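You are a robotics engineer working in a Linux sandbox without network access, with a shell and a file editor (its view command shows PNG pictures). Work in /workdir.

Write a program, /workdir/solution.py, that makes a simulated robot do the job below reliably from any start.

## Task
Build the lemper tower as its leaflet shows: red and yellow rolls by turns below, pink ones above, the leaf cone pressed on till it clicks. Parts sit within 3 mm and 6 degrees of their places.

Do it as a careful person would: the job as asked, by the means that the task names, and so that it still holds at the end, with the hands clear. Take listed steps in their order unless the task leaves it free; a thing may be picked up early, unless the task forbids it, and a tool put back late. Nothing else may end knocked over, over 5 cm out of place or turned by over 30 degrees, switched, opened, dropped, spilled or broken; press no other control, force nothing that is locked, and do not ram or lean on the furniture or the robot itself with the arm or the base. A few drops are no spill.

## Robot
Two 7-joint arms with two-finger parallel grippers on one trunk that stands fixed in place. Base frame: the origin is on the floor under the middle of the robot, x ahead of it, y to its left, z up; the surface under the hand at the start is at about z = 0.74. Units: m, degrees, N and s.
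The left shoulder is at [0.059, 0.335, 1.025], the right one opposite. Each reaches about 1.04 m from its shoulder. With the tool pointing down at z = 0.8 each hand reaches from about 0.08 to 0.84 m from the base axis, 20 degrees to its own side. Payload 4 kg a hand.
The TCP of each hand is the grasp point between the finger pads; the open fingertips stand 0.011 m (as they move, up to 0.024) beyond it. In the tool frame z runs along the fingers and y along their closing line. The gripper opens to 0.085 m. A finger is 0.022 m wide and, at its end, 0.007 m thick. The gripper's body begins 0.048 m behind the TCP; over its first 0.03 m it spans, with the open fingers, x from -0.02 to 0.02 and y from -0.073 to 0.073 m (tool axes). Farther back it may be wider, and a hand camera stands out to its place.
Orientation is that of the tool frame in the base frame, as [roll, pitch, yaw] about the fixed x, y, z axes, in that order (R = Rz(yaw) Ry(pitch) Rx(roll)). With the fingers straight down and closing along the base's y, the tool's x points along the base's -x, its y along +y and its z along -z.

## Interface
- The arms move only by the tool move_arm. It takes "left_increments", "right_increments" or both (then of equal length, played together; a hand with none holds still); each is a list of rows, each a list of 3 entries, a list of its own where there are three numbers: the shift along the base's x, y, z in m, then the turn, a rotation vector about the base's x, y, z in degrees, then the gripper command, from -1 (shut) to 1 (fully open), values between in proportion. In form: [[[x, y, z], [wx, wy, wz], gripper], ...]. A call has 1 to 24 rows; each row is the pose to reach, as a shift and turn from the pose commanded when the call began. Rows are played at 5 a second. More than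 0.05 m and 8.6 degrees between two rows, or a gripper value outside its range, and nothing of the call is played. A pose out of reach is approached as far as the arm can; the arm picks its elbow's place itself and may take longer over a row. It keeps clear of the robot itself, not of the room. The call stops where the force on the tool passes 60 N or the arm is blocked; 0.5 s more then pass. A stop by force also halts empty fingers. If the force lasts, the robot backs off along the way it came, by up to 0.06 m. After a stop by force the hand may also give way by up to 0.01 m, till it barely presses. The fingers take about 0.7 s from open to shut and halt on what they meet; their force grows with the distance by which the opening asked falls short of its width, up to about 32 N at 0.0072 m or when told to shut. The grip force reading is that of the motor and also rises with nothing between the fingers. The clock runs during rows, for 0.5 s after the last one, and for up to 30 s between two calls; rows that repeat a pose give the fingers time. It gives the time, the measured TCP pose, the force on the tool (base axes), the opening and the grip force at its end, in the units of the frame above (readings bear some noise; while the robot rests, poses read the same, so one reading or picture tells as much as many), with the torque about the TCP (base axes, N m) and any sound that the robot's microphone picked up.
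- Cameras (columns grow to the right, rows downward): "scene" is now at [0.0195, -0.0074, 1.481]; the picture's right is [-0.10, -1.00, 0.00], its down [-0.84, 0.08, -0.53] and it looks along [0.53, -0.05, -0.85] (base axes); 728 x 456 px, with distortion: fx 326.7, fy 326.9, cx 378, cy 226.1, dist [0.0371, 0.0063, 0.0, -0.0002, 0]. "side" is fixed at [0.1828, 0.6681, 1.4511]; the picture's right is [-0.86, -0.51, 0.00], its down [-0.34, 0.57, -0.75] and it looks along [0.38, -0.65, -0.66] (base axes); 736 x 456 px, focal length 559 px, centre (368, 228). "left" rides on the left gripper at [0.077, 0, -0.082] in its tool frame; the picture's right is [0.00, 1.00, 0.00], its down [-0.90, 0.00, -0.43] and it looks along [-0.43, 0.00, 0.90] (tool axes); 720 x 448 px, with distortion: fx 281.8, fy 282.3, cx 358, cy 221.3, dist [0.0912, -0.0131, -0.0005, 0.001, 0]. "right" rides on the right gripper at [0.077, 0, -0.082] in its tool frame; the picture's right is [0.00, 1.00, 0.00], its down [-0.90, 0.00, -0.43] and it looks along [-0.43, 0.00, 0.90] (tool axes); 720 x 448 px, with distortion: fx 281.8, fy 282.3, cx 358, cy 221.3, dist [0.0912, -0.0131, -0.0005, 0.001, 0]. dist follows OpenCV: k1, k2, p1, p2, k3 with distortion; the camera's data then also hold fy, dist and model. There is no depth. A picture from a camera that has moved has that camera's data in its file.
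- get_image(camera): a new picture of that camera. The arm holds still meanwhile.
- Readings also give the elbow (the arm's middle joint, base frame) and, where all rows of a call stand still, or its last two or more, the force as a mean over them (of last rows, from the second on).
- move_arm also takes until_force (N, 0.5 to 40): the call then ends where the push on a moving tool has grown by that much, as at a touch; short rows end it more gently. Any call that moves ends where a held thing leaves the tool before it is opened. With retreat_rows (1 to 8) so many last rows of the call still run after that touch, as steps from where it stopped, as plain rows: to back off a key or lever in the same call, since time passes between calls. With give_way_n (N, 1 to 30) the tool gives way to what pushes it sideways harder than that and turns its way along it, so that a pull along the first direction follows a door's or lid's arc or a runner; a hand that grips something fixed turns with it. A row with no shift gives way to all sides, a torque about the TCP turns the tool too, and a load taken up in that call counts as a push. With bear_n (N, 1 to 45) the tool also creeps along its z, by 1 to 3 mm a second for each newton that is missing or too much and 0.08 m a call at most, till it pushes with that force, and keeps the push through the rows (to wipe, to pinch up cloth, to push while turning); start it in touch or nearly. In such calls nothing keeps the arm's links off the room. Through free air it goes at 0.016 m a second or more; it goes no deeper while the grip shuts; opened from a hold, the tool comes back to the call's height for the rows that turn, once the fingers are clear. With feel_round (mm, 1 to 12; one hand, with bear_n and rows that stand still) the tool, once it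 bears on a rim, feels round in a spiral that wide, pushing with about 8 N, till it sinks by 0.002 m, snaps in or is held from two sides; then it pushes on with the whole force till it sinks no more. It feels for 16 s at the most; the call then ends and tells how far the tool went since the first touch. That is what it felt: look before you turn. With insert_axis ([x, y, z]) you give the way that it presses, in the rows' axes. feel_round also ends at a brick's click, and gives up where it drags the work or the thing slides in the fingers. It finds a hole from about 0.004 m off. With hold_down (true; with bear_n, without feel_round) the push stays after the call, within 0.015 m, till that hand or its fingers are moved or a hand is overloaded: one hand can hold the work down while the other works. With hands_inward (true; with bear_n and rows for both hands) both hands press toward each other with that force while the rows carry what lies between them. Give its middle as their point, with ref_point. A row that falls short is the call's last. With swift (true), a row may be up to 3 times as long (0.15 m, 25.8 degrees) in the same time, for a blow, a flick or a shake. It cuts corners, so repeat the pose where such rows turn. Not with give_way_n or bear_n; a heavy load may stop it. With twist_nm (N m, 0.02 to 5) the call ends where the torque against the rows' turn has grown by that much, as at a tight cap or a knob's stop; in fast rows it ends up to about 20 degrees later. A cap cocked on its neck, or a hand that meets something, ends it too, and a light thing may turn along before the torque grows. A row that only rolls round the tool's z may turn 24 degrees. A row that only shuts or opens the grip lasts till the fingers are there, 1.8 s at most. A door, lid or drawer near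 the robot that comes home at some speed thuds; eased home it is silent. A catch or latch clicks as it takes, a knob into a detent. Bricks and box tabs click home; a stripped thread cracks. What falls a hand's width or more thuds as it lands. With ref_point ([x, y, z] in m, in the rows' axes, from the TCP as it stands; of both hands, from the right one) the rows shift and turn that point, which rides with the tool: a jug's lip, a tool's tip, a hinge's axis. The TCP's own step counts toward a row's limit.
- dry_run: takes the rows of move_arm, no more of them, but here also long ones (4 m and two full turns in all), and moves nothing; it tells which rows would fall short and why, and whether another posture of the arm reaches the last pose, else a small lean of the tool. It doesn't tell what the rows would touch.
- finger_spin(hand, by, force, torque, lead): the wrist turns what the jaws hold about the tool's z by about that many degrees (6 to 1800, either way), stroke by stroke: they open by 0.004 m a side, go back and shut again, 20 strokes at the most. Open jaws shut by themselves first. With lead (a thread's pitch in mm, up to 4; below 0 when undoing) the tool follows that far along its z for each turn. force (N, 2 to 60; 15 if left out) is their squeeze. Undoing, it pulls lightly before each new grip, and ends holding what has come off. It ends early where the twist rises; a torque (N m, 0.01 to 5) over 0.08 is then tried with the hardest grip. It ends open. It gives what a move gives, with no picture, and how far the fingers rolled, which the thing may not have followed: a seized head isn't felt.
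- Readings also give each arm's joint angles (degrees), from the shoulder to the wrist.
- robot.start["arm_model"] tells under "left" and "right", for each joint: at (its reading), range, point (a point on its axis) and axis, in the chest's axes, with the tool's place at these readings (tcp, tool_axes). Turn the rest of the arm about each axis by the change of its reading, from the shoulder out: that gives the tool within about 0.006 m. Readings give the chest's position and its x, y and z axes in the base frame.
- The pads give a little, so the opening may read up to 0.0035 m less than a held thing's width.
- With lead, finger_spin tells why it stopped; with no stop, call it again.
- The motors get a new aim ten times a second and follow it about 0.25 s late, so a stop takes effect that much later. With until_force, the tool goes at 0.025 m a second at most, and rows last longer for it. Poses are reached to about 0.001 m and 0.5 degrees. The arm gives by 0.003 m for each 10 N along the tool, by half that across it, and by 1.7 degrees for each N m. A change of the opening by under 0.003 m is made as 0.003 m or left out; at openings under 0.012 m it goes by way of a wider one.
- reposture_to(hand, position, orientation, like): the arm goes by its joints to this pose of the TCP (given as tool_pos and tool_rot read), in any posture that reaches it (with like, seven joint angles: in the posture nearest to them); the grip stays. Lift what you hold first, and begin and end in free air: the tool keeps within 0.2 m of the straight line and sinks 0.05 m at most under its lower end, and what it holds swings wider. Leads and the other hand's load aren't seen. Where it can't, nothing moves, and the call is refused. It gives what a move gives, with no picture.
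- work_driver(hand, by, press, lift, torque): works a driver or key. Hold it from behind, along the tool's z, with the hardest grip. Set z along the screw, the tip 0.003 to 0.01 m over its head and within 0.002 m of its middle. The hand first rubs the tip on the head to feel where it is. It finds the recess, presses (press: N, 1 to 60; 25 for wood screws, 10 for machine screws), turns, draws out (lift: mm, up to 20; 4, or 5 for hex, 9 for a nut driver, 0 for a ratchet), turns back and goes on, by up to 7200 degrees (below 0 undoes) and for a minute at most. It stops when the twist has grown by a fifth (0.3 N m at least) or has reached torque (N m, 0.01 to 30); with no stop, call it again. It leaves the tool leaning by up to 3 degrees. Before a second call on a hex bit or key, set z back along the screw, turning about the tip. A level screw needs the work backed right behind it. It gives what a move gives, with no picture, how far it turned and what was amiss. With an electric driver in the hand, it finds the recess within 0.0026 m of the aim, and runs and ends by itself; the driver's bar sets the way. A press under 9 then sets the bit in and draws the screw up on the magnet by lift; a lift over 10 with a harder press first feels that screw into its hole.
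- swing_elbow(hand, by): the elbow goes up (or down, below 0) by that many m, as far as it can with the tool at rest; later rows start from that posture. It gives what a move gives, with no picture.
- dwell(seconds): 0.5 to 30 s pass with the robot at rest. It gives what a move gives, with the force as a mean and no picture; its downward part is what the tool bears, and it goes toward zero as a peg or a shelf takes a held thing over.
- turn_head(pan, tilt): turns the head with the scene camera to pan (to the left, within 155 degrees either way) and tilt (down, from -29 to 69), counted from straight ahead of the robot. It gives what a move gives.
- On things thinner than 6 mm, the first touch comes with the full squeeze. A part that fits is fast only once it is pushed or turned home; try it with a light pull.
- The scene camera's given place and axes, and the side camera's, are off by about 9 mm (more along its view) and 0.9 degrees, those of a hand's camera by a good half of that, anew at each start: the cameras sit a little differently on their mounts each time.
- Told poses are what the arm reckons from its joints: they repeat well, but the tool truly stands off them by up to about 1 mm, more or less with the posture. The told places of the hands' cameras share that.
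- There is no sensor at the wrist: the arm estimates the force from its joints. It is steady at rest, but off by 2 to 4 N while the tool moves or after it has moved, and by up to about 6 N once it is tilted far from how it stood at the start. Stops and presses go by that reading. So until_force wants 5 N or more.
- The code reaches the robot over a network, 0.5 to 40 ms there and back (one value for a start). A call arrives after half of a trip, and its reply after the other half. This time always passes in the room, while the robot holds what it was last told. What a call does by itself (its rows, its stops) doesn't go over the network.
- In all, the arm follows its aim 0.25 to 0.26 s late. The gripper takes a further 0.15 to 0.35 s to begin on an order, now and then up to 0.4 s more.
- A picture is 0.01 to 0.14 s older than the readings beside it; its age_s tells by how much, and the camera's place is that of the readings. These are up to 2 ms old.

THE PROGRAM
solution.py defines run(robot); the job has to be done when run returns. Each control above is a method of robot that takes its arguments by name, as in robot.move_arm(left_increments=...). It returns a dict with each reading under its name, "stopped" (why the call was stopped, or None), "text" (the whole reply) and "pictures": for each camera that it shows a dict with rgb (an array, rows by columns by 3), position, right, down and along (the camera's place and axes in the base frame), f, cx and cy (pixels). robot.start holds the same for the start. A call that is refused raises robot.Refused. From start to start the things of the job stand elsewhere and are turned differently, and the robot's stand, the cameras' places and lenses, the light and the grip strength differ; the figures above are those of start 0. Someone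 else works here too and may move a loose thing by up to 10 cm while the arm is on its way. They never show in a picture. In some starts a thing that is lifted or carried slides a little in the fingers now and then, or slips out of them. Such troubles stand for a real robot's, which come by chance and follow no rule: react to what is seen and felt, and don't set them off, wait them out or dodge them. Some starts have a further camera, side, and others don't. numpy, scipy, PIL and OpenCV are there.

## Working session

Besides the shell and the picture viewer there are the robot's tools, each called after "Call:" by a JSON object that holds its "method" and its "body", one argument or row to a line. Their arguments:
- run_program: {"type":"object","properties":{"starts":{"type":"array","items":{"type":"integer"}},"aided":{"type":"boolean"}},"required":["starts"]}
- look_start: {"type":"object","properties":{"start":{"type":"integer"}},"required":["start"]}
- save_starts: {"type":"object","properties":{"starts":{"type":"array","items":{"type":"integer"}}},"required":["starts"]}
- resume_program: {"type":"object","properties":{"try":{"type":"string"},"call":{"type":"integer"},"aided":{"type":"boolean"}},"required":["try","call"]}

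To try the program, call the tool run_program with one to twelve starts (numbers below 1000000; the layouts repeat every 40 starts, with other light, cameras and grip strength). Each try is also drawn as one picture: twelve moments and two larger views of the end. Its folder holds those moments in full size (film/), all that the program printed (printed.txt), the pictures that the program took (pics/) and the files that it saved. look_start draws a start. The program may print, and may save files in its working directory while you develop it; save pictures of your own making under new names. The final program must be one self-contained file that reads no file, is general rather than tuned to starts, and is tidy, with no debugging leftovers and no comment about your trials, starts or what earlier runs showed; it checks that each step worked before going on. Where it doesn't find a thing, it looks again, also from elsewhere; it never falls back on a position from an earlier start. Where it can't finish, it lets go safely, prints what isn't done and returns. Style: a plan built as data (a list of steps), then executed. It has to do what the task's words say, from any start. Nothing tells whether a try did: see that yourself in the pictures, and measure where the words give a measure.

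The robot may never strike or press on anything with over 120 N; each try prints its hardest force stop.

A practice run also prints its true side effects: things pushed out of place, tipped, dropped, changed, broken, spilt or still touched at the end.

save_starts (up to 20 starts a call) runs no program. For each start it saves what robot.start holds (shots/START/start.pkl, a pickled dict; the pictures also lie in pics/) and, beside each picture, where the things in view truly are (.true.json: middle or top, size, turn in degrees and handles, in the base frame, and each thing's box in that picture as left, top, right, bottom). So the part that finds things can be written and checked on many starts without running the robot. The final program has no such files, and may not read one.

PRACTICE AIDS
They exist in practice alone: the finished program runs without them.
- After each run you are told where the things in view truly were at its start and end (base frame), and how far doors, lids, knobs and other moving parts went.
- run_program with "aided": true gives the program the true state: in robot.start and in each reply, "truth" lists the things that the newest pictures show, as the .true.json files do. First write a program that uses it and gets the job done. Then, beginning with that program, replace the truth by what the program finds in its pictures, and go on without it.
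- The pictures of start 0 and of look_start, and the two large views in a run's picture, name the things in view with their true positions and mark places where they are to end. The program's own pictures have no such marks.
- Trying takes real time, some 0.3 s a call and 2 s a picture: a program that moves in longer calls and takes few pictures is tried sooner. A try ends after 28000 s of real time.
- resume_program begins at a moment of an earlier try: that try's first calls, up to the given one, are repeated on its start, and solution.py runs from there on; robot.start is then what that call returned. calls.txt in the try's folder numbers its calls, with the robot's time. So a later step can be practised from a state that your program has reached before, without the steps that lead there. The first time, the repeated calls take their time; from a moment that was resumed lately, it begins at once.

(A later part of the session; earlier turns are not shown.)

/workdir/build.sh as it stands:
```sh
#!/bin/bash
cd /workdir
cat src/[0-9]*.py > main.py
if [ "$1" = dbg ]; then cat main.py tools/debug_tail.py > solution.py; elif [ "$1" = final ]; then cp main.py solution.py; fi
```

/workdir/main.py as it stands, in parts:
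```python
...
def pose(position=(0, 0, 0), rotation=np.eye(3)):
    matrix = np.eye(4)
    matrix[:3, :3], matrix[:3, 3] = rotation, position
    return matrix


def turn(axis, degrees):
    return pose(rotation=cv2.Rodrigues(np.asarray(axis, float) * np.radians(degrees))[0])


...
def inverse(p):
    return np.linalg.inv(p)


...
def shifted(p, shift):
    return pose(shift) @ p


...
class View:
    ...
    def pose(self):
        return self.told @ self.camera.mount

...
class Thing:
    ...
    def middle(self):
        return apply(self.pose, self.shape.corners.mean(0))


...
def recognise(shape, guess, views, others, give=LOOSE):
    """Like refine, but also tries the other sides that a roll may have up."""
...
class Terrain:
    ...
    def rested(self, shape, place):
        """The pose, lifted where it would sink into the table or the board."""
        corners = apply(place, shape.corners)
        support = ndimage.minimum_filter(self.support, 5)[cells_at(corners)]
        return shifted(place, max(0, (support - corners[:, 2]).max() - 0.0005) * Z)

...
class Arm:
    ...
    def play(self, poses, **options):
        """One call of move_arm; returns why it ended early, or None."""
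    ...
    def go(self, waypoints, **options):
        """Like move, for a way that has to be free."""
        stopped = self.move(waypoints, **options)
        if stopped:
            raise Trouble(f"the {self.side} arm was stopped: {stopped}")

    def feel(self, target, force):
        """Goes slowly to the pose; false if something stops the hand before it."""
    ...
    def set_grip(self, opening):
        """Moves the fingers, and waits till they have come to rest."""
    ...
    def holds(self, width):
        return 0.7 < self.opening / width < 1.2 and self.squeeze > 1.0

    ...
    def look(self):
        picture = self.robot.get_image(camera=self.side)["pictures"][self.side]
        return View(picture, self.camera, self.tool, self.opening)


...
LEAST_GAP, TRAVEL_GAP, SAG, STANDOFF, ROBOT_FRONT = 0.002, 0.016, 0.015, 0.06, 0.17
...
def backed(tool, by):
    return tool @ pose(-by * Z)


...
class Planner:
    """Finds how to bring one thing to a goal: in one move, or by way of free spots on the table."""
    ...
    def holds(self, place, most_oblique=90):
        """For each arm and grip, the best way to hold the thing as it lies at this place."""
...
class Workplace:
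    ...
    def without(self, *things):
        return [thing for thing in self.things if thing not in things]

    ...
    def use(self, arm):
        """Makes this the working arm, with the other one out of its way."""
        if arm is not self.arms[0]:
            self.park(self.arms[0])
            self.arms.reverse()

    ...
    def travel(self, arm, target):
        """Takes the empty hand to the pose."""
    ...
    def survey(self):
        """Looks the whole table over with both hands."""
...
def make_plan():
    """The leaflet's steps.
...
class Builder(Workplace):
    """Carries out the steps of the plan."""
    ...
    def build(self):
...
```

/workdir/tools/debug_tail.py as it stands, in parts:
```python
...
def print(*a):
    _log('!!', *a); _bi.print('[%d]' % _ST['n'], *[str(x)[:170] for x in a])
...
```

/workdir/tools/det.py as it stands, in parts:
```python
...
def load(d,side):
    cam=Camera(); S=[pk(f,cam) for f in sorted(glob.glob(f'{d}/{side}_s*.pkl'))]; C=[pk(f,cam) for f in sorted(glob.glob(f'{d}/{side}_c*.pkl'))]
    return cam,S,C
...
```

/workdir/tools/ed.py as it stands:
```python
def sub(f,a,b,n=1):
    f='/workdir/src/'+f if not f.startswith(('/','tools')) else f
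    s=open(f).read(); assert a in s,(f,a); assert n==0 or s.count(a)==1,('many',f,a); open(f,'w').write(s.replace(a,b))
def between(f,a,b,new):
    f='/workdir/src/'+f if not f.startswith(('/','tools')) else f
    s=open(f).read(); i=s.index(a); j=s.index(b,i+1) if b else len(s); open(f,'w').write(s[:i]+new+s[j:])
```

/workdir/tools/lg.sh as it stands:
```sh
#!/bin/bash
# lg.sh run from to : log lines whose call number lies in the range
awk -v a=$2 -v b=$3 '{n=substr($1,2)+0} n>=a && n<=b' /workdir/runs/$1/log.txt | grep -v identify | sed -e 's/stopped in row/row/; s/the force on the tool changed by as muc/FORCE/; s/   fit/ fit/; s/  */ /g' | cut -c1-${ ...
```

```bash
cd /workdir && cat tools/griptest.py; for r in 015_start2 016_start2 017_start2 017_start3 018_start3; do echo $r; cut -c1-200 runs/$r/printed.txt | head -14; done; tools/lg.sh 021_start22 45 130 200 | grep -v "fit#" | head -60
```

```text
def run(robot):
    import time
    out = open('grips.txt', 'w')
    st = {}
    class R:
        start, Refused = robot.start, robot.Refused
        def __getattr__(s, name):
            def call(**kw):
                rep = getattr(robot, name)(**kw)
                if name == 'move_arm': st['rep'] = rep
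                return rep
            return call
    b = Builder(R(), make_plan())
    b.survey()
    rng = np.random.default_rng(1)
    def say(arm, thing, tag):
        rep = st['rep']; T = rep.get('truth'); T = T['things'] if isinstance(T, dict) else T
        t = min((t for t in T if 'roll' in t['name']), key=lambda t: np.linalg.norm(np.array(t['centre']) - thing.middle))
        loc = apply(inverse(arm.tool), t['centre']) * 1000
        out.write('  %s t%.1f ask %.1f op %.1f sq %.1f F%s loc%s dyaw %.0f tilt %s %s %s\n' % (tag, rep['t'], arm.grip * 1000, arm.opening * 1000, arm.squeeze, arm.force, loc.round(1), wrap(t['yaw'] - heading(arm.tool[:3, 1]), 180), t['tilt'], (rep['stopped'] or '')[11:60], rep.get('heard') or '')); out.flush()
    rolls = [t for t in b.things if t.shape.soft]
    for i, thing in enumerate(rolls):
        pl = Planner(b.arms, b.terrain, thing, b.without(thing))
        hs = [(h.cost, k, h) for k, h in pl.holds(thing.pose).items() if abs(thing.shape.grips[k[1]].width - .038) < 1e-4 and thing.shape.grips[k[1]].cost == 0]
        if not hs: continue
        _, (arm, k), h = min(hs, key=lambda x: x[0])
        b.use(arm); arm.grip = 0.052
        try:
            b.travel(arm, backed(h.tool, STANDOFF)); v = arm.look()
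            place, merit = recognise(thing.shape, thing.pose, [v], b.without(thing), (0.006, 0.006, 0.002, 3, 3, 10))
            if merit < .5: continue
            place = b.terrain.rested(thing.shape, place)
            arm.go([place @ inverse(thing.pose) @ h.tool])
        except Trouble as t:
            continue
        asked = (31.3, 30.3, 29.3)[i % 3]
        centre = arm.aim
        out.write('roll %d %s %s asked %.1f\n' % (i, thing.shape.name, thing.middle.round(3), asked))
        bad = 0
        def note():
            rep = st['rep']; dt = rep['t'] - st.get('t', 0); st['t'] = rep['t']
            return '%.1f/%.1f(%.1f)%s ' % (arm.opening * 1000, arm.squeeze, dt, '!' if rep['stopped'] else '')
        for rep in range(12):
            arm.grip = rng.choice([0.052, 0.048, 0.0505])
            tgt = centre @ pose((0, rng.uniform(-.001, .001), 0)) @ turn(Z, rng.uniform(-2, 2))
            arm.play([arm.aim, tgt, tgt]); line = '  %.1f: ' % (arm.grip * 1000) + note()
            if rep >= 9:
                arm.grip = 0.041; arm.play([arm.aim]); line += 'step ' + note()
            arm.grip = asked / 1000
            arm.play([arm.aim] * 3); line += 'close ' + note()
            if rep % 3 == 0:
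                here = arm.aim
                arm.play([shifted(here, z * Z) for z in (.005, .015, .03, .03, .03, .015, .005, .001, .001)]); line += 'lift ' + note()
            out.write(line + '\n'); out.flush()
            if arm.squeeze < 2:
                bad += 1
                if bad == 2: break
        arm.set_grip(0.052); arm.go([backed(arm.aim, STANDOFF)])
015_start2
016_start2
017_start2
017_start3
018_start3
0 [0.4851, -0.0884, 0.8761] [-179.4, -69.7, -116.7] [2.2, 1.9, 5.1] [([0.523, -0.123, 0.841], -117.0), ([0.437, -0.132, 0.844], -56.0), ([0.474, -0.054, 0.843], 4.0)]
1 [0.4871, -0.084, 0.8764] [-179.9, -69.5, -116.2] [0.9, 0.8, 3.2] [([0.524, -0.121, 0.842], -116.0), ([0.437, -0.132, 0.844], -55.0), ([0.473, -0.054, 0.843], 5.0)]
2 [0.4896, -0.0795, 0.8771] [179.7, -69.4, -115.8] [0.3, 1.3, 1.5] [([0.524, -0.121, 0.842], -116.0), ([0.437, -0.133, 0.844], -55.0), ([0.473, -0.054, 0.843], 5.0)]
3 [0.4908, -0.0754, 0.8797] [179.6, -69.4, -115.8] [1.9, 2.3, 1.0] [([0.523, -0.122, 0.843], -116.0), ([0.436, -0.133, 0.843], -55.0), ([0.473, -0.054, 0.843], 5.0)]
4 [0.4938, -0.0708, 0.881] [179.7, -69.4, -115.8] [1.0, 3.3, 1.2] [([0.523, -0.122, 0.843], -116.0), ([0.436, -0.133, 0.843], -55.0), ([0.473, -0.054, 0.843], 5.0)]
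5 [0.4954, -0.0669, 0.8827] [179.7, -69.3, -115.9] [1.3, 3.1, 1.4] [([0.523, -0.122, 0.843], -116.0), ([0.436, -0.133, 0.843], -55.0), ([0.473, -0.054, 0.843], 5.0)]
[46 p20] search upper tier 20 views -> ['(0.6262 -0.3333 0.7448 t0.4 h-0.7)']
[46 p20] search red roll 20 views -> ['(0.5501 0.1079 0.7634 t0.8 h-3.9)', '(0.6107 0.3108 0.7641 t1.5 h168.3)', '(0.7169 0.1905 0.7649 t0.9 h77.9)']
[46 p20] search yellow roll 20 views -> ['(0.7090 0.3103 0.7662 t2.1 h9.0)', '(0.5202 0.2439 0.7649 t1.3 h106.8)', '(0.6378 0.1049 0.7659 t1.0 h-7.3)']
[46 p20] search pink roll 20 views -> ['(0.5281 0.3282 0.7642 t1.0 h155.1)', '(0.7147 0.0863 0.7664 t0.4 h91.0)', '(0.6326 0.1754 0.7631 t2.1 h85.3)']
[46 p20] search cone 20 views -> ['(0.7088 -0.5430 0.7692 t104.7 h-103.1)']
[46 p20] search spacer 20 views -> ['(0.5040 -0.4908 0.7767 t0.7 h1.2)']
[46 p20] choose == red roll right cost 1.4 w38 (0.550 0.108 0.781 lean 1 cam -94)->(0.668 -0.032 0.794 lean 0 cam 59) 
[49 p21] recognise red roll (0.5491 0.1076 0.7653 t0.7 h-3.9) merit 0.72 band 1.00
[51 p21] move {'until_force': 5} [0.5487, 0.1078, 0.7816] F [-0.5, 1.3, 0.7] op 0.0524 0.1 
[52 p21] move {} [0.5487, 0.1075, 0.7807] F [0.3, 0.9, 0.6] op 0.0343 0.0 row 3 (right hand): the held thing left the tool; the comma 
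[53 p21] set_grip op 0.0308 squeeze 5.5
[54 p21] move {} [0.5492, 0.108, 0.8041] F [-0.7, 1.4, -0.5] op 0.0308 0.1 row 4 (right hand): the held thing left the tool; the comma 
[54 p21] !! Trouble: the right arm was stopped: row 4 (right hand): the held thing left the tool; the commanded pose is now the measured one.
[55 p21] set_grip op 0.0519 squeeze 0.0
[56 p21] forget red roll(0.5494 0.1081 0.7888 t0.8 h-3.9)
[64 p24] search red roll 3 views -> ['(0.5453 0.1071 0.7675 t9.5 h-4.3)']
[64 p24] choose == red roll right cost 2.1 w38 (0.548 0.107 0.783 lean 10 cam -94)->(0.668 -0.032 0.794 lean 0 cam 59) 
[67 p25] recognise red roll (0.5454 0.1071 0.7675 t9.1 h-3.1) merit 0.38 band 0.81
[67 p25] forget red roll(0.5453 0.1071 0.7675 t9.5 h-4.3)
[75 p28] search red roll 3 views -> ['(0.5515 0.1065 0.7666 t7.5 h-3.8)']
[75 p28] choose == red roll right cost 1.9 w38 (0.549 0.106 0.782 lean 7 cam 86)->(0.668 -0.032 0.794 lean 0 cam 59) 
[77 p29] recognise red roll (0.5523 0.1061 0.7669 t7.6 h-2.6) merit 0.45 band 1.00
[77 p29] forget red roll(0.5515 0.1065 0.7668 t7.5 h-3.8)
[85 p32] search red roll 3 views -> ['(0.5450 0.1071 0.7681 t9.2 h-4.6)']
[85 p32] choose == red roll right cost 2.8 w38 (0.548 0.107 0.788 lean 9 cam -95)->(0.668 -0.032 0.799 lean 0 cam 59) 
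[87 p33] recognise red roll (0.5456 0.1072 0.7679 t9.2 h-3.0) merit 0.38 band 0.81
[87 p33] forget red roll(0.5450 0.1071 0.7681 t9.2 h-4.6)
[95 p36] search red roll 3 views -> ['(0.5452 0.1071 0.7676 t9.3 h-4.3)']
[95 p36] choose == red roll left cost 3.5 w38 (0.717 0.190 0.782 lean 1 cam -12)->(0.668 -0.032 0.794 lean 0 cam 59) 
[100 p37] recognise red roll (0.7152 0.1925 0.7648 t0.5 h77.4) merit 0.76 band 1.00
[102 p37] move {'until_force': 5} [0.7149, 0.1927, 0.7812] F [0.8, -0.3, -0.1] op 0.0524 0.0 
[104 p37] move {} [0.715, 0.1927, 0.7809] F [0.4, -0.7, -1.1] op 0.0317 1.1 row 2 (left hand): the held thing left the tool; the comman 
[105 p37] set_grip op 0.0317 squeeze 0.8
[105 p37] !! Trouble: the fingers did not get hold of the red roll.
[106 p37] set_grip op 0.0524 squeeze 0.0
[107 p37] forget red roll(0.7152 0.1927 0.7656 t0.5 h77.4)
[116 p40] search red roll 3 views -> ['(0.7151 0.1927 0.7652 t4.2 h77.8)']
[116 p40] choose == red roll left cost 1.5 w38 (0.610 0.311 0.781 lean 1 cam 78)->(0.668 -0.032 0.794 lean 0 cam 59) 
[118 p41] recognise red roll (0.6112 0.3119 0.7642 t0.8 h169.0) merit 0.80 band 1.00
[120 p41] move {'until_force': 5} [0.6109, 0.3118, 0.7817] F [-0.4, 0.8, 1.2] op 0.0524 0.2 
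[121 p41] move {} [0.6112, 0.3115, 0.7813] F [-0.9, 0.9, 1.0] op 0.0317 0.8 row 3 (left hand): the held thing left the tool; the comman 
[122 p41] set_grip op 0.0317 squeeze 0.5
[122 p41] !! Trouble: the fingers did not get hold of the red roll.
[123 p41] set_grip op 0.0524 squeeze 0.0
[124 p41] forget red roll(0.6115 0.3117 0.7660 t0.9 h169.1)
```

```bash
cd /workdir && ls runs/01[5-8]*/*.txt; head -50 runs/016_start2/grips.txt | cut -c1-150; grep -c . runs/017*/grips.txt runs/018*/grips.txt
```

```text
runs/015_start2/calls.txt
runs/015_start2/grips.txt
runs/015_start2/printed.txt
runs/016_start2/calls.txt
runs/016_start2/grips.txt
runs/016_start2/printed.txt
runs/017_start2/calls.txt
runs/017_start2/grips.txt
runs/017_start2/printed.txt
runs/017_start3/calls.txt
runs/017_start3/grips.txt
runs/017_start3/printed.txt
runs/018_start3/calls.txt
runs/018_start3/printed.txt
roll 0 red roll [0.538 0.336 0.766] style 0
  open  t139.9 ask 52.0 op 52.5 sq 0.0 F[-0.6  1.6  0.8] loc[ 1.2  0.9 15.1] dyaw 2 tilt 0  
  close t141.6 ask 32.3 op 33.5 sq 2.7 F[-0.8  1.3  2.4] loc[ 1.1 -0.2 15.5] dyaw 0 tilt 0  
  open  t143.2 ask 52.0 op 52.5 sq 0.1 F[-0.9  1.4  1.6] loc[ 1.4  0.8 15.3] dyaw 0 tilt 0  
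  close t144.9 ask 32.3 op 34.1 sq 3.0 F[-1.   1.2  2.5] loc[ 1.3 -0.1 15.6] dyaw 0 tilt 0  
  open  t146.4 ask 52.0 op 52.8 sq 0.1 F[-0.9  1.4  1.1] loc[ 1.1 -0.3 15.3] dyaw -2 tilt 0  
  close t148.6 ask 32.3 op 28.9 sq 15.6 F[-1.   1.8  4.9] loc[ 1.  -0.  15.8] dyaw -0 tilt 0  
  BAD   t149.2 ask 32.3 op 32.8 sq 1.5 F[-0.5  2.1  0.5] loc[ 1.1  0.3 13.9] dyaw -0 tilt 0 row 2 (left hand): the held thing left the tool;  
  open  t150.9 ask 52.0 op 51.5 sq 0.1 F[-0.2  2.1  1. ] loc[ 0.9 -0.6 15.3] dyaw -0 tilt 0  
  close t152.5 ask 32.3 op 32.5 sq 1.6 F[0.  1.2 1.8] loc[ 0.9 -0.6 15.5] dyaw -0 tilt 0  
  BAD   t153.6 ask 32.3 op 32.5 sq 1.8 F[0.1 1.2 1.8] loc[ 0.9 -0.6 15.5] dyaw -0 tilt 0  
roll 1 red roll [0.608 0.203 0.767] style 1
  open  t165.9 ask 52.0 op 52.5 sq 0.1 F[-1.3  2.5  0.6] loc[-1.4  0.5 15.2] dyaw -1 tilt 0  
  step  t167.0 ask 41.0 op 41.1 sq 0.0 F[-1.2  2.5  0.6] loc[-1.4  0.6 15.1] dyaw -1 tilt 0  
  step  t168.3 ask 37.5 op 37.7 sq 1.1 F[-1.2  2.4  0.7] loc[-0.7 -0.  15.2] dyaw -0 tilt 0  
  close t169.8 ask 32.3 op 33.3 sq 3.6 F[-0.6  2.   1.3] loc[-0.7 -0.1 15.8] dyaw -0 tilt 0  
  open  t171.4 ask 52.0 op 52.0 sq 0.1 F[-0.5  1.8  0.3] loc[-1.2 -0.7 15.3] dyaw 1 tilt 0  
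  step  t172.3 ask 41.0 op 41.1 sq 0.0 F[-0.5  1.8  0.4] loc[-1.1 -0.6 15.3] dyaw 1 tilt 0  
  step  t173.5 ask 37.5 op 38.5 sq 0.3 F[-0.7  2.1  1.1] loc[-1.9  0.2 15.3] dyaw 1 tilt 0  
  close t175.5 ask 32.3 op 32.8 sq 0.1 F[-0.6  1.  -0.3] loc[-1.7 -0.1 14.8] dyaw 0 tilt 0 row 3 (left hand): the held thing left the tool;  
  BAD   t176.7 ask 32.3 op 32.8 sq 1.1 F[-0.5  1.   0. ] loc[-1.7 -0.1 14.8] dyaw 0 tilt 0  
  open  t178.2 ask 52.0 op 51.5 sq 0.1 F[-1.6  1.5  0.4] loc[-1.8  1.2 15.5] dyaw 1 tilt 0  
  step  t179.3 ask 41.0 op 40.8 sq 0.1 F[-1.7  1.6  0.3] loc[-1.7  1.3 15.4] dyaw 1 tilt 0  
  step  t180.6 ask 37.5 op 37.7 sq 0.0 F[-1.7  1.6  0.3] loc[-1.8  1.2 15.4] dyaw 1 tilt 0  
  close t182.3 ask 32.3 op 32.8 sq 0.0 F[-0.6  1.3 -0.2] loc[-1.   0.4 14.8] dyaw 0 tilt 0 row 3 (left hand): the held thing left the tool;  
  BAD   t183.5 ask 32.3 op 33.3 sq 0.9 F[-0.5  1.2 -0.2] loc[-1.   0.4 14.8] dyaw 0 tilt 0  
roll 3 yellow roll [0.615 0.328 0.766] style 1
  open  t195.4 ask 52.0 op 52.5 sq 0.1 F[-0.9  1.   0.7] loc[ 0.5  0.4 15.4] dyaw 1 tilt 0  
  step  t196.6 ask 41.0 op 41.1 sq 0.0 F[0.3 2.1 1.6] loc[ 1.1  0.5 15.5] dyaw 0 tilt 0  
  step  t197.8 ask 37.5 op 37.7 sq 1.2 F[-0.8  1.4  1.5] loc[ 0.9  0.4 15.7] dyaw 0 tilt 0  
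  close t200.0 ask 32.3 op 42.4 sq 0.0 F[0.  1.6 0.4] loc[ 1.2 -0.7 15.3] dyaw 0 tilt 0 row 3 (left hand): the held thing left the tool;  
  BAD   t201.2 ask 32.3 op 33.5 sq 2.8 F[-0.2  1.6  1.5] loc[ 1.2 -0.5 15.7] dyaw 0 tilt 0  
  open  t202.7 ask 52.0 op 52.5 sq 0.1 F[-0.6  1.6  0.4] loc[ 1.1  0.1 15.5] dyaw 0 tilt 0  
  step  t203.8 ask 41.0 op 41.1 sq 0.1 F[-0.7  1.6  0.4] loc[ 1.1  0.1 15.5] dyaw 0 tilt 0  
  step  t205.1 ask 37.5 op 37.7 sq 0.7 F[-1.   1.4  0.5] loc[ 1.   0.1 15.5] dyaw 0 tilt 0  
  close t207.2 ask 32.3 op 32.8 sq 1.9 F[ 0.1  2.5 -0.5] loc[ 1.3 -0.3 14.1] dyaw 0 tilt 0 row 3 (left hand): the held thing left the tool;  
  BAD   t208.3 ask 32.3 op 32.8 sq 1.7 F[-0.1  2.3 -0.4] loc[ 1.2 -0.2 13.9] dyaw 0 tilt 0  
roll 4 yellow roll [0.508 0.119 0.766] style 0
  open  t218.7 ask 52.0 op 52.5 sq 0.1 F[-0.6  2.5  0.6] loc[-1.1  1.6 15.6] dyaw -1 tilt 0  
  close t220.4 ask 32.3 op 34.1 sq 2.7 F[-0.4  2.6  1.5] loc[-1.2  0.3 15.7] dyaw -0 tilt 0  
  open  t222.0 ask 52.0 op 52.8 sq 0.1 F[-0.6  1.2  0.4] loc[-1.  -0.5 15.5] dyaw -0 tilt 0  
  close t224.4 ask 32.3 op 33.5 sq 0.8 F[-0.6  1.1  0.4] loc[ 0.3 -0.4 15.3] dyaw 0 tilt 0 row 3 (left hand): the held thing left the tool;  
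  BAD   t225.6 ask 32.3 op 33.5 sq 2.8 F[-1.2  1.2  0.3] loc[ 0.2 -0.5 15.2] dyaw 0 tilt 0  
  open  t227.1 ask 52.0 op 52.5 sq 0.0 F[-0.6  2.  -0.2] loc[-0.8  0.3 14.9] dyaw 3 tilt 0  
  close t228.9 ask 32.3 op 33.5 sq 2.8 F[-0.8  2.6  1.1] loc[-1.   0.1 15.7] dyaw -0 tilt 0  
  open  t230.6 ask 52.0 op 52.5 sq 0.0 F[-1.6  1.7  0.5] loc[-0.6 -0.9 15.6] dyaw -1 tilt 0  
  close t232.3 ask 32.3 op 34.1 sq 2.5 F[-0.5  2.2  2.1] loc[-0.7  0.2 16. ] dyaw -0 tilt 0  
  open  t233.9 ask 52.0 op 52.8 sq 0.1 F[-0.9  1.6  0.4] loc[-0.4  0.2 15.7] dyaw -2 tilt 0  
  close t236.2 ask 32.3 op 28.1 sq 1.2 F[0.  0.6 0.8] loc[-0.6  0.1 15.7] dyaw 0 tilt 0  
  BAD   t236.8 ask 32.3 op 33.3 sq 1.7 F[-0.7  0.8  0.5] loc[-0.6  0.1 14.5] dyaw 0 tilt 0 row 1 (left hand): the held thing left the tool;  
runs/017_start2/grips.txt:104
runs/017_start3/grips.txt:117grep: runs/018*/grips.txt: No such file or directory
```

```bash
cd /workdir && python3 - <<'E'
import pickle,numpy as np
for run,idx in (('021_start22',(52,53,54,103,104,121,226,244,349)),('021_start7',(53,54,71,87,107,125,126,143,160,200,218,236,390,699)),('021_start3',(52,68,88,105,121))):
    r=pickle.load(open(f'runs/{run}/rec.pkl','rb'))[1]
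    for i in idx:
        n,kw,rep=r[i-1]; s='left' if 'left_increments' in kw else 'right'
        p=[x for x in r[:i-1] if x[0]!='get_image'][-1][2]
        print(run[4:],i,s,len(kw[s+'_increments']),'dt %.2f'%(rep['t']-p['t']),'from %.1f'%(p[s+'_opening']*1000),'%.1f/%.1f'%(rep[s+'_opening']*1000,rep[s+'_grip_force']),(rep['stopped'] or '')[11:50],rep.get('heard',''))
E
```

```text
start22 52 right 3 dt 2.30 from 52.4 34.3/0.0 row 3 (right hand): the held thing left 
start22 53 right 3 dt 1.80 from 34.3 30.8/5.5  
start22 54 right 6 dt 1.10 from 30.8 30.8/0.1 row 4 (right hand): the held thing left 
start22 103 left 3 dt 1.60 from 52.4 26.0/13.2  
start22 104 left 3 dt 0.70 from 26.0 31.7/1.1 row 2 (left hand): the held thing left  
start22 121 left 3 dt 2.40 from 52.4 31.7/0.8 row 3 (left hand): the held thing left  
start22 226 left 3 dt 1.70 from 48.4 30.8/2.7  
start22 244 left 3 dt 1.50 from 51.9 30.4/2.0  
start22 349 right 3 dt 1.80 from 51.9 32.3/4.3  
start7 53 left 3 dt 2.20 from 52.4 32.0/2.3  
start7 54 left 6 dt 0.50 from 32.0 32.8/5.3 row 2 (left hand): the held thing left  
start7 71 left 3 dt 1.70 from 52.0 32.4/3.7  
start7 87 left 3 dt 2.20 from 52.0 30.4/19.1  
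start7 107 left 3 dt 2.60 from 48.4 40.4/0.1 row 3 (left hand): the held thing left  
start7 125 left 3 dt 2.20 from 52.4 30.8/13.7  
start7 126 left 6 dt 0.80 from 30.8 32.8/7.0 row 2 (left hand): the held thing left  
start7 143 left 3 dt 2.90 from 52.4 32.4/2.3  
start7 160 left 3 dt 1.50 from 48.0 32.0/2.4  
start7 200 right 3 dt 2.90 from 52.0 36.0/13.5 row 3 (right hand): the held thing left 
start7 218 right 3 dt 1.70 from 52.0 31.6/1.8  
start7 236 right 3 dt 2.00 from 48.4 40.0/0.1 row 3 (right hand): the held thing left 
start7 390 left 3 dt 1.90 from 48.4 37.6/1.4 row 3 (left hand): the held thing left  
start7 699 right 3 dt 1.50 from 52.0 32.4/3.6  
start3 52 right 3 dt 1.50 from 51.9 32.7/2.5  
start3 68 right 3 dt 1.50 from 52.5 32.4/4.1  
start3 88 left 3 dt 1.70 from 52.5 32.7/2.8  
start3 105 left 3 dt 1.80 from 52.8 32.4/3.6  
start3 121 left 3 dt 1.70 from 51.9 32.7/3.0  
```

```bash
cd /workdir && cat > solution.py <<'E'
import numpy as np, time
def run(robot):
    out=open('grips.txt','w')
    def show(tag,r):
        out.write('%s t=%s op=%s sq=%s %s\n'%(tag,r.get('t'),r.get('left_opening'),r.get('left_grip_force'),(r.get('stopped') or '')[:60])); out.flush()
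    g=lambda mm: 2*mm/85-1
    s=robot.start; show('start',s)
    pan,tilt=s['head pan, tilt']
    for tag,f in (('head',lambda:robot.turn_head(pan=pan,tilt=tilt)),('elbow',lambda:robot.swing_elbow(hand='right',by=0.0)),('dry',lambda:robot.dry_run(right_increments=[[[0,0,0],[0,0,0],1]])),('img',lambda:robot.get_image(camera='left')),('dwell',lambda:robot.dwell(seconds=0.5))):
        for k in range(2):
            try: r=f(); show(tag,r)
            except Exception as e: out.write('%s %s\n'%(tag,e))
    for k in range(3):
        r=robot.move_arm(left_increments=[[[0,0,0.0012],[0,0,0],g(30.8)]]); show('close',r)
        for j in range(12):
            p=robot.get_image(camera='left'); time.sleep(0.07)
        r=robot.dwell(seconds=0.5); show('dwell',r)
        r=robot.dwell(seconds=0.5); show('dwell',r)
        r=robot.move_arm(left_increments=[[[0,0,0],[0,0,0],g(52)]]*3+[[[0,0,-0.0012],[0,0,0],g(52)]]); show('open',r)
E
```

```text
(no output)
```

Call:
{"method": "resume_program", "body": {
  "try": "021_start7",
  "call": 86
}}

```text
start 7: the program ran to its end; ended at 230 s after 58 calls; force stops 0; side effects: none; picture: runs/022_start7/film.png
truly, at the start (base frame, m): tower base middle [0.432, 0.035, 0.816], turned -91.0 degrees; bamboo spacer middle [0.284, -0.362, 0.769], turned 128.0 degrees; upper tier middle [0.428, -0.205, 0.773], turned -91.0 degrees; red party roll middle [0.28, 0.22, 0.759], turned -137.0 degrees; yellow party roll middle [0.354, 0.306, 0.766], turned -95.0 degrees; red party roll middle [0.424, 0.369, 0.766], turned -63.0 degrees; yellow party roll middle [0.55, 0.458, 0.766], turned -158.0 degrees; red party roll middle [0.52, 0.303, 0.766], turned -95.0 degrees; yellow party roll middle [0.41, 0.211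, 0.766], turned -6.0 degrees; pink party roll middle [0.331, 0.402, 0.766], turned 54.0 degrees; pink party roll middle [0.437, 0.305, 0.766], turned -95.0 degrees; pink party roll middle [0.511, 0.203, 0.766], turned 44.0 degrees; leaf cone middle [0.452, -0.355, 0.762], turned 175.0 degrees; tower parts board middle [0.432, 0.035, 0.744], turned -91.0 degrees
truly, at the end (base frame, m): tower base middle [0.432, 0.035, 0.816], turned -91.0 degrees; bamboo spacer middle [0.284, -0.362, 0.769], turned 128.0 degrees; upper tier middle [0.428, -0.205, 0.773], turned -91.0 degrees; red party roll middle [0.28, 0.22, 0.759], turned -137.0 degrees; yellow party roll middle [0.354, 0.306, 0.766], turned -95.0 degrees; red party roll middle [0.471, 0.099, 0.778], turned -31.0 degrees; yellow party roll middle [0.55, 0.458, 0.766], turned -158.0 degrees; red party roll middle [0.521, 0.3, 0.766], turned -95.0 degrees; yellow party roll middle [0.41, 0.211, 0.766], turned -6.0 degrees; pink party roll middle [0.331, 0.402, 0.766], turned 54.0 degrees; pink party roll middle [0.437, 0.305, 0.766], turned -95.0 degrees; pink party roll middle [0.511, 0.203, 0.766], turned 44.0 degrees; leaf cone middle [0.452, -0.359, 0.762], turned -149.0 degrees; tower leaflet middle [0.754, 0.15, 0.873], turned -101.0 degrees; tower parts board middle [0.432, 0.035, 0.744], turned -91.0 degrees; pan support middle [0.539, 0.37, 0.451], turned -90.0 degrees
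```

```bash
cd /workdir && cat runs/022_start7/grips.txt; ls runs/022_start7/pics | head -50 | tr '\n' ' '; head -20 runs/022_start7/calls.txt; cat runs/022_start7/pics/*[0-9]_left.json | head -c 600
```

```text
start t=206.3 op=0.052 sq=0.1 
head t=207.3 op=0.052 sq=0.0 
head t=208.3 op=0.052 sq=0.1 
elbow t=209.1 op=0.052 sq=0.0 
elbow t=209.9 op=0.052 sq=0.1 
dry t=None op=None sq=None 
dry t=None op=None sq=None 
img t=None op=None sq=None 
img t=None op=None sq=None 
dwell t=210.9 op=0.052 sq=0.1 
dwell t=211.9 op=0.052 sq=0.0 
close t=213.3 op=0.0324 sq=2.9 
dwell t=215.3 op=0.032 sq=3.2 
dwell t=216.3 op=0.032 sq=2.8 
open t=218.0 op=0.0524 sq=0.0 
close t=219.2 op=0.032 sq=3.1 
dwell t=221.2 op=0.032 sq=3.6 
dwell t=222.2 op=0.032 sq=2.9 
open t=223.9 op=0.0516 sq=0.0 
close t=225.1 op=0.032 sq=3.2 
dwell t=227.1 op=0.032 sq=3.6 
dwell t=228.1 op=0.032 sq=3.6 
open t=229.8 op=0.052 sq=0.1 
116_left.json 116_left.png 117_left.json 117_left.png 121_left.json 121_left.png 122_left.json 122_left.png 123_left.json 123_left.png 124_left.json 124_left.png 125_left.json 125_left.png 126_left.json 126_left.png 127_left.json 127_left.png 128_left.json 128_left.png 129_left.json 129_left.png 130_left.json 130_left.png 131_left.json 131_left.png 132_left.json 132_left.png 137_left.json 137_left.png 138_left.json 138_left.png 139_left.json 139_left.png 141_left.json 141_left.png 142_left.json 142_left.png 143_left.json 143_left.png 144_left.json 144_left.png 145_left.json 145_left.png 146_left.json 146_left.png 147_left.json 147_left.png 148_left.json 148_left.png 1 3.4 s move_arm
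2 6.7 s move_arm
3 11.2 s move_arm
4 11.2 s get_image
5 15.8 s move_arm
6 15.8 s get_image
7 20.2 s move_arm
8 20.2 s get_image
9 24.2 s move_arm
10 24.2 s get_image
11 28.2 s move_arm
12 28.2 s get_image
13 31.9 s move_arm
14 31.9 s get_image
15 35.6 s move_arm
16 35.6 s get_image
17 39.4 s move_arm
18 39.4 s get_image
19 43.6 s move_arm
20 43.6 s get_image
{"position": [0.5945, 0.2938, 0.8638], "right": [-0.094, -0.9956, 0.0054], "down": [-0.9022, 0.0874, 0.4223], "along": [-0.4209, 0.0348, -0.9064], "f": 281.8, "cx": 358.0, "cy": 221.3, "fy": 282.3, "dist": [0.0912, -0.0131, -0.0005, 0.001, 0], "model": "radial", "age_s": 0.024}{"position": [0.5945, 0.2938, 0.8638], "right": [-0.094, -0.9956, 0.0054], "down": [-0.9022, 0.0874, 0.4223], "along": [-0.4209, 0.0348, -0.9064], "f": 281.8, "cx": 358.0, "cy": 221.3, "fy": 282.3, "dist": [0.0912, -0.0131, -0.0005, 0.001, 0], "model": "radial", "age_s": 0.034}{"position": [0.5949, 0.2937, 0.8654], "righ
```

```bash
cd /workdir && cat > tools/griptest2.py <<'E'


def run(robot):
    out = open('grips.txt', 'w')
    st = {}
    class R:
        start, Refused = robot.start, robot.Refused
        def __getattr__(s, name):
            def call(**kw):
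                rep = getattr(robot, name)(**kw)
                if name == 'move_arm': st['rep'] = rep
                return rep
            return call
    b = Builder(R(), make_plan())
    b.survey()
    rng = np.random.default_rng(1)
    rolls = [t for t in b.things if t.shape.soft]
    n = 0
    for i, thing in enumerate(rolls):
        styles = STYLES[n % len(STYLES)]
        width = styles[0][3] if len(styles[0]) > 3 else 38
        pl = Planner(b.arms, b.terrain, thing, b.without(thing))
        hs = [(h.cost, k, h) for k, h in pl.holds(thing.pose).items() if abs(thing.shape.grips[k[1]].width - width / 1000) < 1e-4]
        if not hs: continue
        _, (arm, k), h = min(hs, key=lambda x: x[0])
        opening = thing.shape.grips[k].opening
        b.use(arm); arm.grip = opening
        try:
            b.travel(arm, backed(h.tool, STANDOFF)); v = arm.look()
            place, merit = recognise(thing.shape, thing.pose, [v], b.without(thing), (0.006, 0.006, 0.002, 3, 3, 10))
            if merit < .5: continue
            place = b.terrain.rested(thing.shape, place)
            arm.go([place @ inverse(thing.pose) @ h.tool])
        except Trouble as t:
            continue
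        n += 1
        centre = arm.aim
        out.write('\nroll %d %s %s %s lean %.0f' % (i, arm.side, thing.shape.name, thing.middle.round(3), 180 - tilt(centre)))
        def note():
            rep = st['rep']; dt = rep['t'] - st.get('t', 0); st['t'] = rep['t']
            return '%.1f/%.1f(%.1f)%s ' % (arm.opening * 1000, arm.squeeze, dt, '!' if rep['stopped'] else '')
        bad = 0
        for style in styles:
            asked, rows, lift = style[:3]
            out.write('\n %s: ' % (style,))
            for rep in range(REPS):
                arm.grip = opening
                tgt = centre @ pose((0, rng.uniform(-.001, .001), 0)) @ turn(Z, rng.uniform(-2, 2))
                arm.play([arm.aim, tgt, tgt]); note()
                if isinstance(asked, tuple):
                    for a in asked[:-1]:
                        arm.grip = a / 1000; arm.play([arm.aim]); note()
                    arm.grip = asked[-1] / 1000
                else: arm.grip = asked / 1000
                stopped = arm.play([shifted(arm.aim, lift / 1000 * Z)] * rows); line = note()
                if stopped or arm.squeeze > 8 or float(line.split('(')[1][:3]) > 1.5 + .2 * rows:
                    bad += 1; arm.play([arm.aim] * 2); arm.play([arm.aim] * 2); line = '<' + line + note() + '> '
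                out.write(line); out.flush()
                if bad >= 2: break
            if bad >= 2: break
        arm.set_grip(opening); arm.go([backed(arm.aim, STANDOFF)])
E
cat > tools/mkgrip.sh <<'E'
#!/bin/bash
cd /workdir; ./build.sh; (cat main.py; echo "STYLES, REPS = $1, $2"; cat tools/griptest2.py) > solution.py
E
chmod +x tools/mkgrip.sh; tools/mkgrip.sh "[[(36,3,0),(35,3,0),(34,3,0),(33,3,0)],[(30.8,1,1.2),(30.8,1,0),(30.8,3,0)],[(28,3,0),(29,3,0),(30,3,0)]]" 8
```

```text
(no output)
```

Call:
{"method": "run_program", "body": {
  "starts": [7]
}}

```text
start 7: the program ran to its end; ended at 663 s after 391 calls; force stops 0; side effects: lt roll1 broken; lt roll5 broken; lt roll7 broken; picture: runs/023_start7/film.png
truly, at the start (base frame, m): tower base middle [0.432, 0.035, 0.816], turned -91.0 degrees; bamboo spacer middle [0.284, -0.362, 0.769], turned 128.0 degrees; upper tier middle [0.428, -0.205, 0.773], turned -91.0 degrees; red party roll middle [0.28, 0.22, 0.759], turned -137.0 degrees; yellow party roll middle [0.354, 0.306, 0.766], turned -95.0 degrees; red party roll middle [0.424, 0.369, 0.766], turned -63.0 degrees; yellow party roll middle [0.55, 0.458, 0.766], turned -158.0 degrees; red party roll middle [0.52, 0.303, 0.766], turned -95.0 degrees; yellow party roll middle [0.41, 0.211, 0.766], turned -6.0 degrees; pink party roll middle [0.331, 0.402, 0.766], turned 54.0 degrees; pink party roll middle [0.437, 0.305, 0.766], turned -95.0 degrees; pink party roll middle [0.511, 0.203, 0.766], turned 44.0 degrees; leaf cone middle [0.452, -0.355, 0.762], turned 175.0 degrees; tower parts board middle [0.432, 0.035, 0.744], turned -91.0 degrees
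truly, at the end (base frame, m): tower base middle [0.432, 0.035, 0.816], turned -91.0 degrees; bamboo spacer middle [0.284, -0.362, 0.769], turned 128.0 degrees; upper tier middle [0.428, -0.205, 0.773], turned -91.0 degrees; red party roll middle [0.277, 0.223, 0.757], turned -136.0 degrees; yellow party roll middle [0.353, 0.305, 0.766], turned -97.0 degrees; red party roll middle [0.423, 0.37, 0.766], turned -65.0 degrees; yellow party roll middle [0.548, 0.457, 0.766], turned -160.0 degrees; red party roll middle [0.516, 0.266, 0.766], turned -97.0 degrees; yellow party roll middle [0.41, 0.21, 0.766], turned -6.0 degrees; pink party roll middle [0.328, 0.404, 0.766], turned 53.0 degrees; pink party roll middle [0.437, 0.304, 0.766], turned -97.0 degrees; pink party roll middle [0.511, 0.2, 0.766], turned 43.0 degrees; leaf cone middle [0.452, -0.359, 0.762], turned -149.0 degrees; tower parts board middle [0.432, 0.035, 0.744], turned -91.0 degrees; drip pan middle [0.569, -0.635, 0.75], turned -90.0 degrees; pan support middle [0.539, 0.37, 0.451], turned -90.0 degrees
```

```bash
cd /workdir && cat runs/023_start7/grips.txt
```

```text
roll 0 right red roll [0.28  0.22  0.759] lean 27
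 (36, 3, 0): 36.8/1.2(1.5) 36.4/0.8(1.5) 36.4/0.7(1.5) <42.4/1.6(1.9)! 36.4/1.5(3.2) > <46.0/1.2(1.9)! 36.8/1.1(1.8) > 
roll 2 left red roll [0.425 0.369 0.766] lean 1
 (30.8, 1, 1.2): 32.8/2.9(1.2) 32.0/4.0(1.2) 32.4/4.3(1.2) 32.4/3.6(1.2) 32.0/4.2(1.2) 32.4/3.9(1.2) 32.4/3.8(1.2) 32.8/3.0(1.2) 
 (30.8, 1, 0): 32.0/3.7(1.3) 32.4/3.9(1.1) 32.8/3.8(1.3) 32.0/3.6(1.1) 32.4/3.5(1.1) 32.4/3.7(1.1) 32.0/3.8(1.3) 32.4/4.2(1.1) 
 (30.8, 3, 0): 32.4/3.1(1.5) 32.0/4.1(1.5) 32.4/3.8(1.5) 32.8/3.6(1.5) 32.0/3.5(1.7) 32.4/3.6(1.9) 32.8/3.6(1.9) 32.4/4.4(1.5) 
roll 3 left yellow roll [0.411 0.211 0.766] lean 2
 (28, 3, 0): 30.4/6.2(1.5) 30.4/6.3(1.5) <30.0/6.8(2.2) 30.0/5.9(1.8) > 30.4/6.4(1.5) 30.4/5.5(1.7) 30.4/5.4(1.5) 30.4/5.8(1.7) 30.4/6.1(1.5) 
 (29, 3, 0): 30.8/4.8(1.7) 30.8/5.6(1.5) 31.2/4.3(1.7) 30.8/5.3(1.7) 30.8/5.4(1.5) 31.2/4.2(1.7) 30.8/4.9(1.5) 30.8/5.3(1.8) 
 (30, 3, 0): 32.0/3.8(1.5) 31.2/3.9(1.5) 31.6/4.6(1.7) 32.0/3.3(1.5) 31.2/4.2(1.5) 31.6/3.1(1.5) 31.6/3.6(1.5) 30.4/0.8(2.0) 
roll 4 left yellow roll [0.55  0.457 0.766] lean 1
 (36, 3, 0): 35.2/1.8(1.7) 36.4/1.5(1.5) 34.8/2.1(1.7) 36.0/1.5(1.5) 36.4/0.5(1.5) 34.8/1.8(1.5) 36.0/2.0(1.5) 36.4/1.1(1.5) 
 (35, 3, 0): 34.0/2.6(1.5) 35.2/1.7(1.5) <35.2/1.5(1.9)! 35.2/1.4(1.8) > 35.6/1.0(1.5) 34.8/1.5(1.5) 35.2/1.4(1.5) 35.6/0.5(1.5) <35.2/0.0(2.0)! 35.2/0.1(1.8) > 
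roll 5 left yellow roll [0.355 0.306 0.766] lean 15
 (30.8, 1, 1.2): 32.0/4.3(1.2) 32.4/3.3(1.2) 32.4/3.7(1.2) 32.0/4.1(1.2) 32.4/4.2(1.2) 32.8/3.5(1.2) 32.0/3.7(1.2) 32.4/4.1(1.2) 
 (30.8, 1, 0): <32.0/0.7(1.9) 32.0/1.3(1.6) > 31.2/1.9(1.2) 30.4/1.6(1.5) <31.6/1.8(1.8)! 31.2/1.5(1.8) > 
roll 6 left pink roll [0.511 0.2   0.766] lean 1
 (28, 3, 0): <30.0/6.5(2.2) 30.0/6.5(1.8) > 30.0/6.0(1.4) 30.4/5.5(1.7) 30.4/5.8(1.5) 30.4/6.0(1.5) 30.4/5.9(1.5) 30.4/5.6(1.5) 30.4/6.0(1.5) 
 (29, 3, 0): 30.8/4.9(1.5) <29.2/9.3(2.2) 30.4/4.0(1.8) > 
roll 7 left pink roll [0.438 0.305 0.766] lean 1
 (36, 3, 0): 36.8/1.0(1.7) 34.8/1.9(1.7) 36.4/1.1(1.5) 36.8/1.0(1.7) 36.0/0.9(1.7) 36.8/0.9(1.5) 34.8/1.9(1.5) 36.4/1.1(1.5) 
 (35, 3, 0): 35.6/1.4(1.6) 35.2/1.7(1.5) 35.6/1.0(1.5) 34.4/1.9(1.6) 35.2/1.3(2.0) 35.6/1.4(1.5) 35.2/0.8(1.7) 35.6/0.9(1.5) 
 (34, 3, 0): 33.6/2.5(1.5) 34.4/2.0(1.5) <34.4/1.8(2.2) 34.4/1.8(1.8) > <34.4/0.1(2.1)! 34.8/0.7(1.8) > 
roll 8 left pink roll [0.334 0.403 0.766] lean 15
 (30.8, 1, 1.2): 32.4/3.9(1.2) 32.4/3.4(1.2) 32.8/3.1(1.2) 32.4/4.1(1.2) 32.4/3.6(1.2) 32.8/3.1(1.2) 32.0/4.1(1.2) 32.4/4.4(1.3) 
 (30.8, 1, 0): 32.0/3.7(1.3) 32.4/3.8(1.3) 32.8/3.2(1.3) 32.0/4.3(1.1) 32.4/3.9(1.1) 32.8/3.2(1.1) 32.0/4.0(1.1) 32.4/3.5(1.3) 
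 (30.8, 3, 0): <32.0/3.1(2.8)! 31.6/3.0(1.8) > 31.6/2.7(1.5) 31.6/3.0(1.7) 31.6/2.7(1.5) 31.6/2.9(1.7) 31.6/2.7(1.7) 31.6/2.9(1.5) 31.6/3.0(1.8) 
```

```bash
cd /workdir && python3 - <<'E'
import sys; sys.path.insert(0,'tools')
from ed import *
sub('tools/griptest2.py',"arm.play([arm.aim, tgt, tgt]); note()","arm.set_grip(opening); arm.go([backed(tgt, 0.02)]); arm.feel(tgt, 5); note()")
sub('tools/griptest2.py',"> 1.5 + .2 * rows","> 1.55 + .2 * rows")
E
tools/mkgrip.sh "[[(30.8,1,1.5),(30.8,3,0)],[(30.8,3,2.5),(30.8,1,0)]]" 10
```

```text
(no output)
```

Call:
{"method": "run_program", "body": {
  "starts": [22],
  "aided": true
}}

```text
start 22: the program ran to its end; ended at 1059 s after 659 calls; force stops 0; side effects: lt roll0 broken; lt roll1 broken; lt roll2 broken; lt roll4 broken; lt roll6 broken; lt roll7 broken; picture: runs/024_start22/film.png
truly, at the start (base frame, m): tower base middle [0.63, -0.096, 0.816], turned -91.0 degrees; bamboo spacer middle [0.504, -0.492, 0.778], turned 156.0 degrees; upper tier middle [0.627, -0.336, 0.773], turned -91.0 degrees; red party roll middle [0.549, 0.106, 0.766], turned -4.0 degrees; yellow party roll middle [0.521, 0.243, 0.766], turned 106.0 degrees; red party roll middle [0.611, 0.311, 0.766], turned 169.0 degrees; yellow party roll middle [0.712, 0.31, 0.766], turned 9.0 degrees; red party roll middle [0.716, 0.191, 0.766], turned -102.0 degrees; yellow party roll middle [0.637, 0.106, 0.766], turned -8.0 degrees; pink party roll middle [0.528, 0.328, 0.766], turned -24.0 degrees; pink party roll middle [0.634, 0.174, 0.766], turned -95.0 degrees; pink party roll middle [0.716, 0.088, 0.766], turned -89.0 degrees; leaf cone middle [0.719, -0.508, 0.762], turned 33.0 degrees; tower parts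 board middle [0.63, -0.096, 0.744], turned -91.0 degrees
truly, at the end (base frame, m): tower base middle [0.63, -0.096, 0.816], turned -91.0 degrees; bamboo spacer middle [0.504, -0.492, 0.778], turned 156.0 degrees; upper tier middle [0.627, -0.336, 0.773], turned -91.0 degrees; red party roll middle [0.548, 0.105, 0.766], turned -2.0 degrees; yellow party roll middle [0.524, 0.245, 0.766], turned 104.0 degrees; red party roll middle [0.611, 0.312, 0.766], turned 169.0 degrees; yellow party roll middle [0.712, 0.31, 0.766], turned 8.0 degrees; red party roll middle [0.715, 0.191, 0.766], turned -102.0 degrees; yellow party roll middle [0.635, 0.104, 0.766], turned -6.0 degrees; pink party roll middle [0.528, 0.327, 0.766], turned -24.0 degrees; pink party roll middle [0.633, 0.175, 0.766], turned -93.0 degrees; pink party roll middle [0.715, 0.088, 0.766], turned -90.0 degrees; leaf cone middle [0.719, -0.508, 0.762], turned 33.0 degrees; tower parts board middle [0.63, -0.096, 0.744], turned -91.0 degrees; tower leaflet middle [0.938, -0.026, 0.873], turned -89.0 degrees
```

```bash
cd /workdir && cat runs/024_start22/grips.txt
```

```text
roll 0 left red roll [0.611 0.31  0.766] lean 1
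 (30.8, 1, 1.5): 31.7/5.5(1.2) <31.2/13.5(1.2) 31.7/1.4(2.1) > 30.8/1.2(1.2) 31.2/1.3(1.3) 30.4/2.2(1.2) 30.4/1.5(1.3) 29.9/1.7(1.2) 30.4/1.9(1.3) <27.9/19.6(1.2) 30.8/0.5(1.9) > 
roll 1 left red roll [0.551 0.108 0.766] lean 1
 (30.8, 3, 2.5): 32.3/4.7(1.1) 32.3/4.5(1.1) <30.8/8.5(1.9) 32.3/4.2(1.8) > 31.7/4.6(1.2) 31.9/4.1(1.1) 32.3/3.6(1.1) 31.7/5.9(1.2) 31.9/4.0(1.1) 32.3/3.1(1.1) 31.7/5.9(1.1) 
 (30.8, 1, 0): <40.5/1.2(2.4)! 30.8/2.9(1.8) > 
roll 2 left red roll [0.717 0.19  0.766] lean 1
 (30.8, 1, 1.5): 32.3/4.3(1.2) 32.8/3.9(1.3) 32.3/4.9(1.2) 32.8/3.7(1.2) 31.7/5.4(1.2) 30.8/1.7(1.3) 31.2/1.5(1.2) 30.8/2.0(1.2) 31.2/1.8(1.3) 30.4/2.2(1.3) 
 (30.8, 3, 0): 31.2/1.4(1.7) <26.0/11.4(2.0) 31.7/0.7(1.7) > 31.2/1.2(1.8) 31.7/0.1(2.1) 30.4/1.6(1.7) 30.4/1.3(2.0) <29.9/1.7(1.6)! 29.9/1.6(1.8) > 
roll 3 left yellow roll [0.709 0.31  0.766] lean 1
 (30.8, 3, 2.5): 31.9/5.1(2.1) 32.3/4.6(1.1) 31.7/6.6(1.1) 31.9/4.4(1.1) 32.8/4.1(1.1) 32.3/4.5(1.2) 31.9/4.6(1.6) 32.3/4.7(1.1) 31.7/6.3(1.1) 31.7/7.4(1.2) 
 (30.8, 1, 0): 31.9/5.4(1.1) 32.3/4.8(1.2) <31.7/9.8(1.3) 31.9/3.5(1.9) > 31.9/3.5(1.1) 32.3/3.3(1.3) 31.7/4.6(1.1) 31.9/3.3(1.2) 32.3/3.5(1.5) 30.4/7.5(1.7) 31.9/4.1(1.1) 
roll 4 left yellow roll [0.52  0.244 0.766] lean 1
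 (30.8, 1, 1.5): 32.3/4.2(1.2) 31.7/5.4(1.2) 31.9/3.7(1.2) 32.3/3.7(1.2) 31.9/7.2(1.3) 32.3/3.7(1.2) 32.3/3.4(1.2) 31.7/4.4(1.2) <30.4/18.7(1.2) 31.7/0.6(2.0) > 31.2/0.7(1.2) 
 (30.8, 3, 0): 31.2/0.7(1.5) 31.7/0.5(1.8) 31.2/1.3(1.7) 31.2/0.9(1.5) 31.7/0.6(1.7) 30.8/0.9(1.5) 31.2/1.0(1.6) 31.7/0.7(1.5) 30.8/0.9(1.6) 31.2/0.8(1.5) 
roll 5 left yellow roll [0.638 0.105 0.766] lean 1
 (30.8, 3, 2.5): 31.9/6.9(1.1) 32.3/4.7(1.1) 31.9/5.2(1.2) 32.3/3.9(1.1) 32.3/4.6(1.2) 32.8/4.1(1.1) 32.3/4.5(1.2) 32.8/3.7(1.1) 32.3/4.8(1.2) <31.2/10.5(1.9) 32.3/4.7(1.9) > 
 (30.8, 1, 0): 31.9/4.8(1.4) 32.3/4.0(1.3) 32.3/5.0(1.2) <31.9/4.7(1.8) 32.3/4.7(1.9) > 
roll 6 left pink roll [0.528 0.328 0.766] lean 1
 (30.8, 1, 1.5): 32.3/4.3(1.2) 31.7/5.9(1.2) 31.7/5.9(1.3) 30.8/1.6(1.2) 31.2/1.5(1.3) 30.8/2.3(1.2) 31.2/1.8(1.2) 30.4/2.4(1.2) 30.8/2.0(1.3) 31.2/1.5(1.2) 
 (30.8, 3, 0): 30.4/1.8(1.5) 31.2/1.5(1.8) <31.9/0.0(2.3)! 30.8/0.9(2.8) > <31.2/0.1(2.3)! 30.8/1.0(1.8) > 
roll 7 left pink roll [0.716 0.087 0.766] lean 1
 (30.8, 3, 2.5): 32.3/4.4(1.2) 32.3/4.8(1.1) 32.8/4.0(1.2) 32.3/4.4(1.1) <30.8/9.3(1.9) 31.9/2.6(1.9) > 31.9/3.2(1.1) 31.9/2.7(1.1) 31.9/3.1(1.1) 31.9/2.6(1.2) 31.9/3.3(1.1) 
 (30.8, 1, 0): 31.9/2.8(1.3) 31.9/3.1(1.3) 31.9/2.8(1.3) 31.9/3.1(1.2) 31.9/3.3(1.3) 31.9/2.6(1.1) 31.9/2.8(1.3) 31.9/2.3(1.1) 31.9/2.8(1.1) 31.9/3.0(1.1) 
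roll 8 left pink roll [0.633 0.175 0.766] lean 1
 (30.8, 1, 1.5): 32.3/3.9(1.2) 32.3/4.8(1.2) 32.8/4.0(1.2) 32.3/6.0(1.4) <30.8/18.1(1.4) 31.9/0.1(2.0) > 31.2/0.0(1.2) <26.8/15.9(1.2) 31.7/0.8(1.7) > 
```

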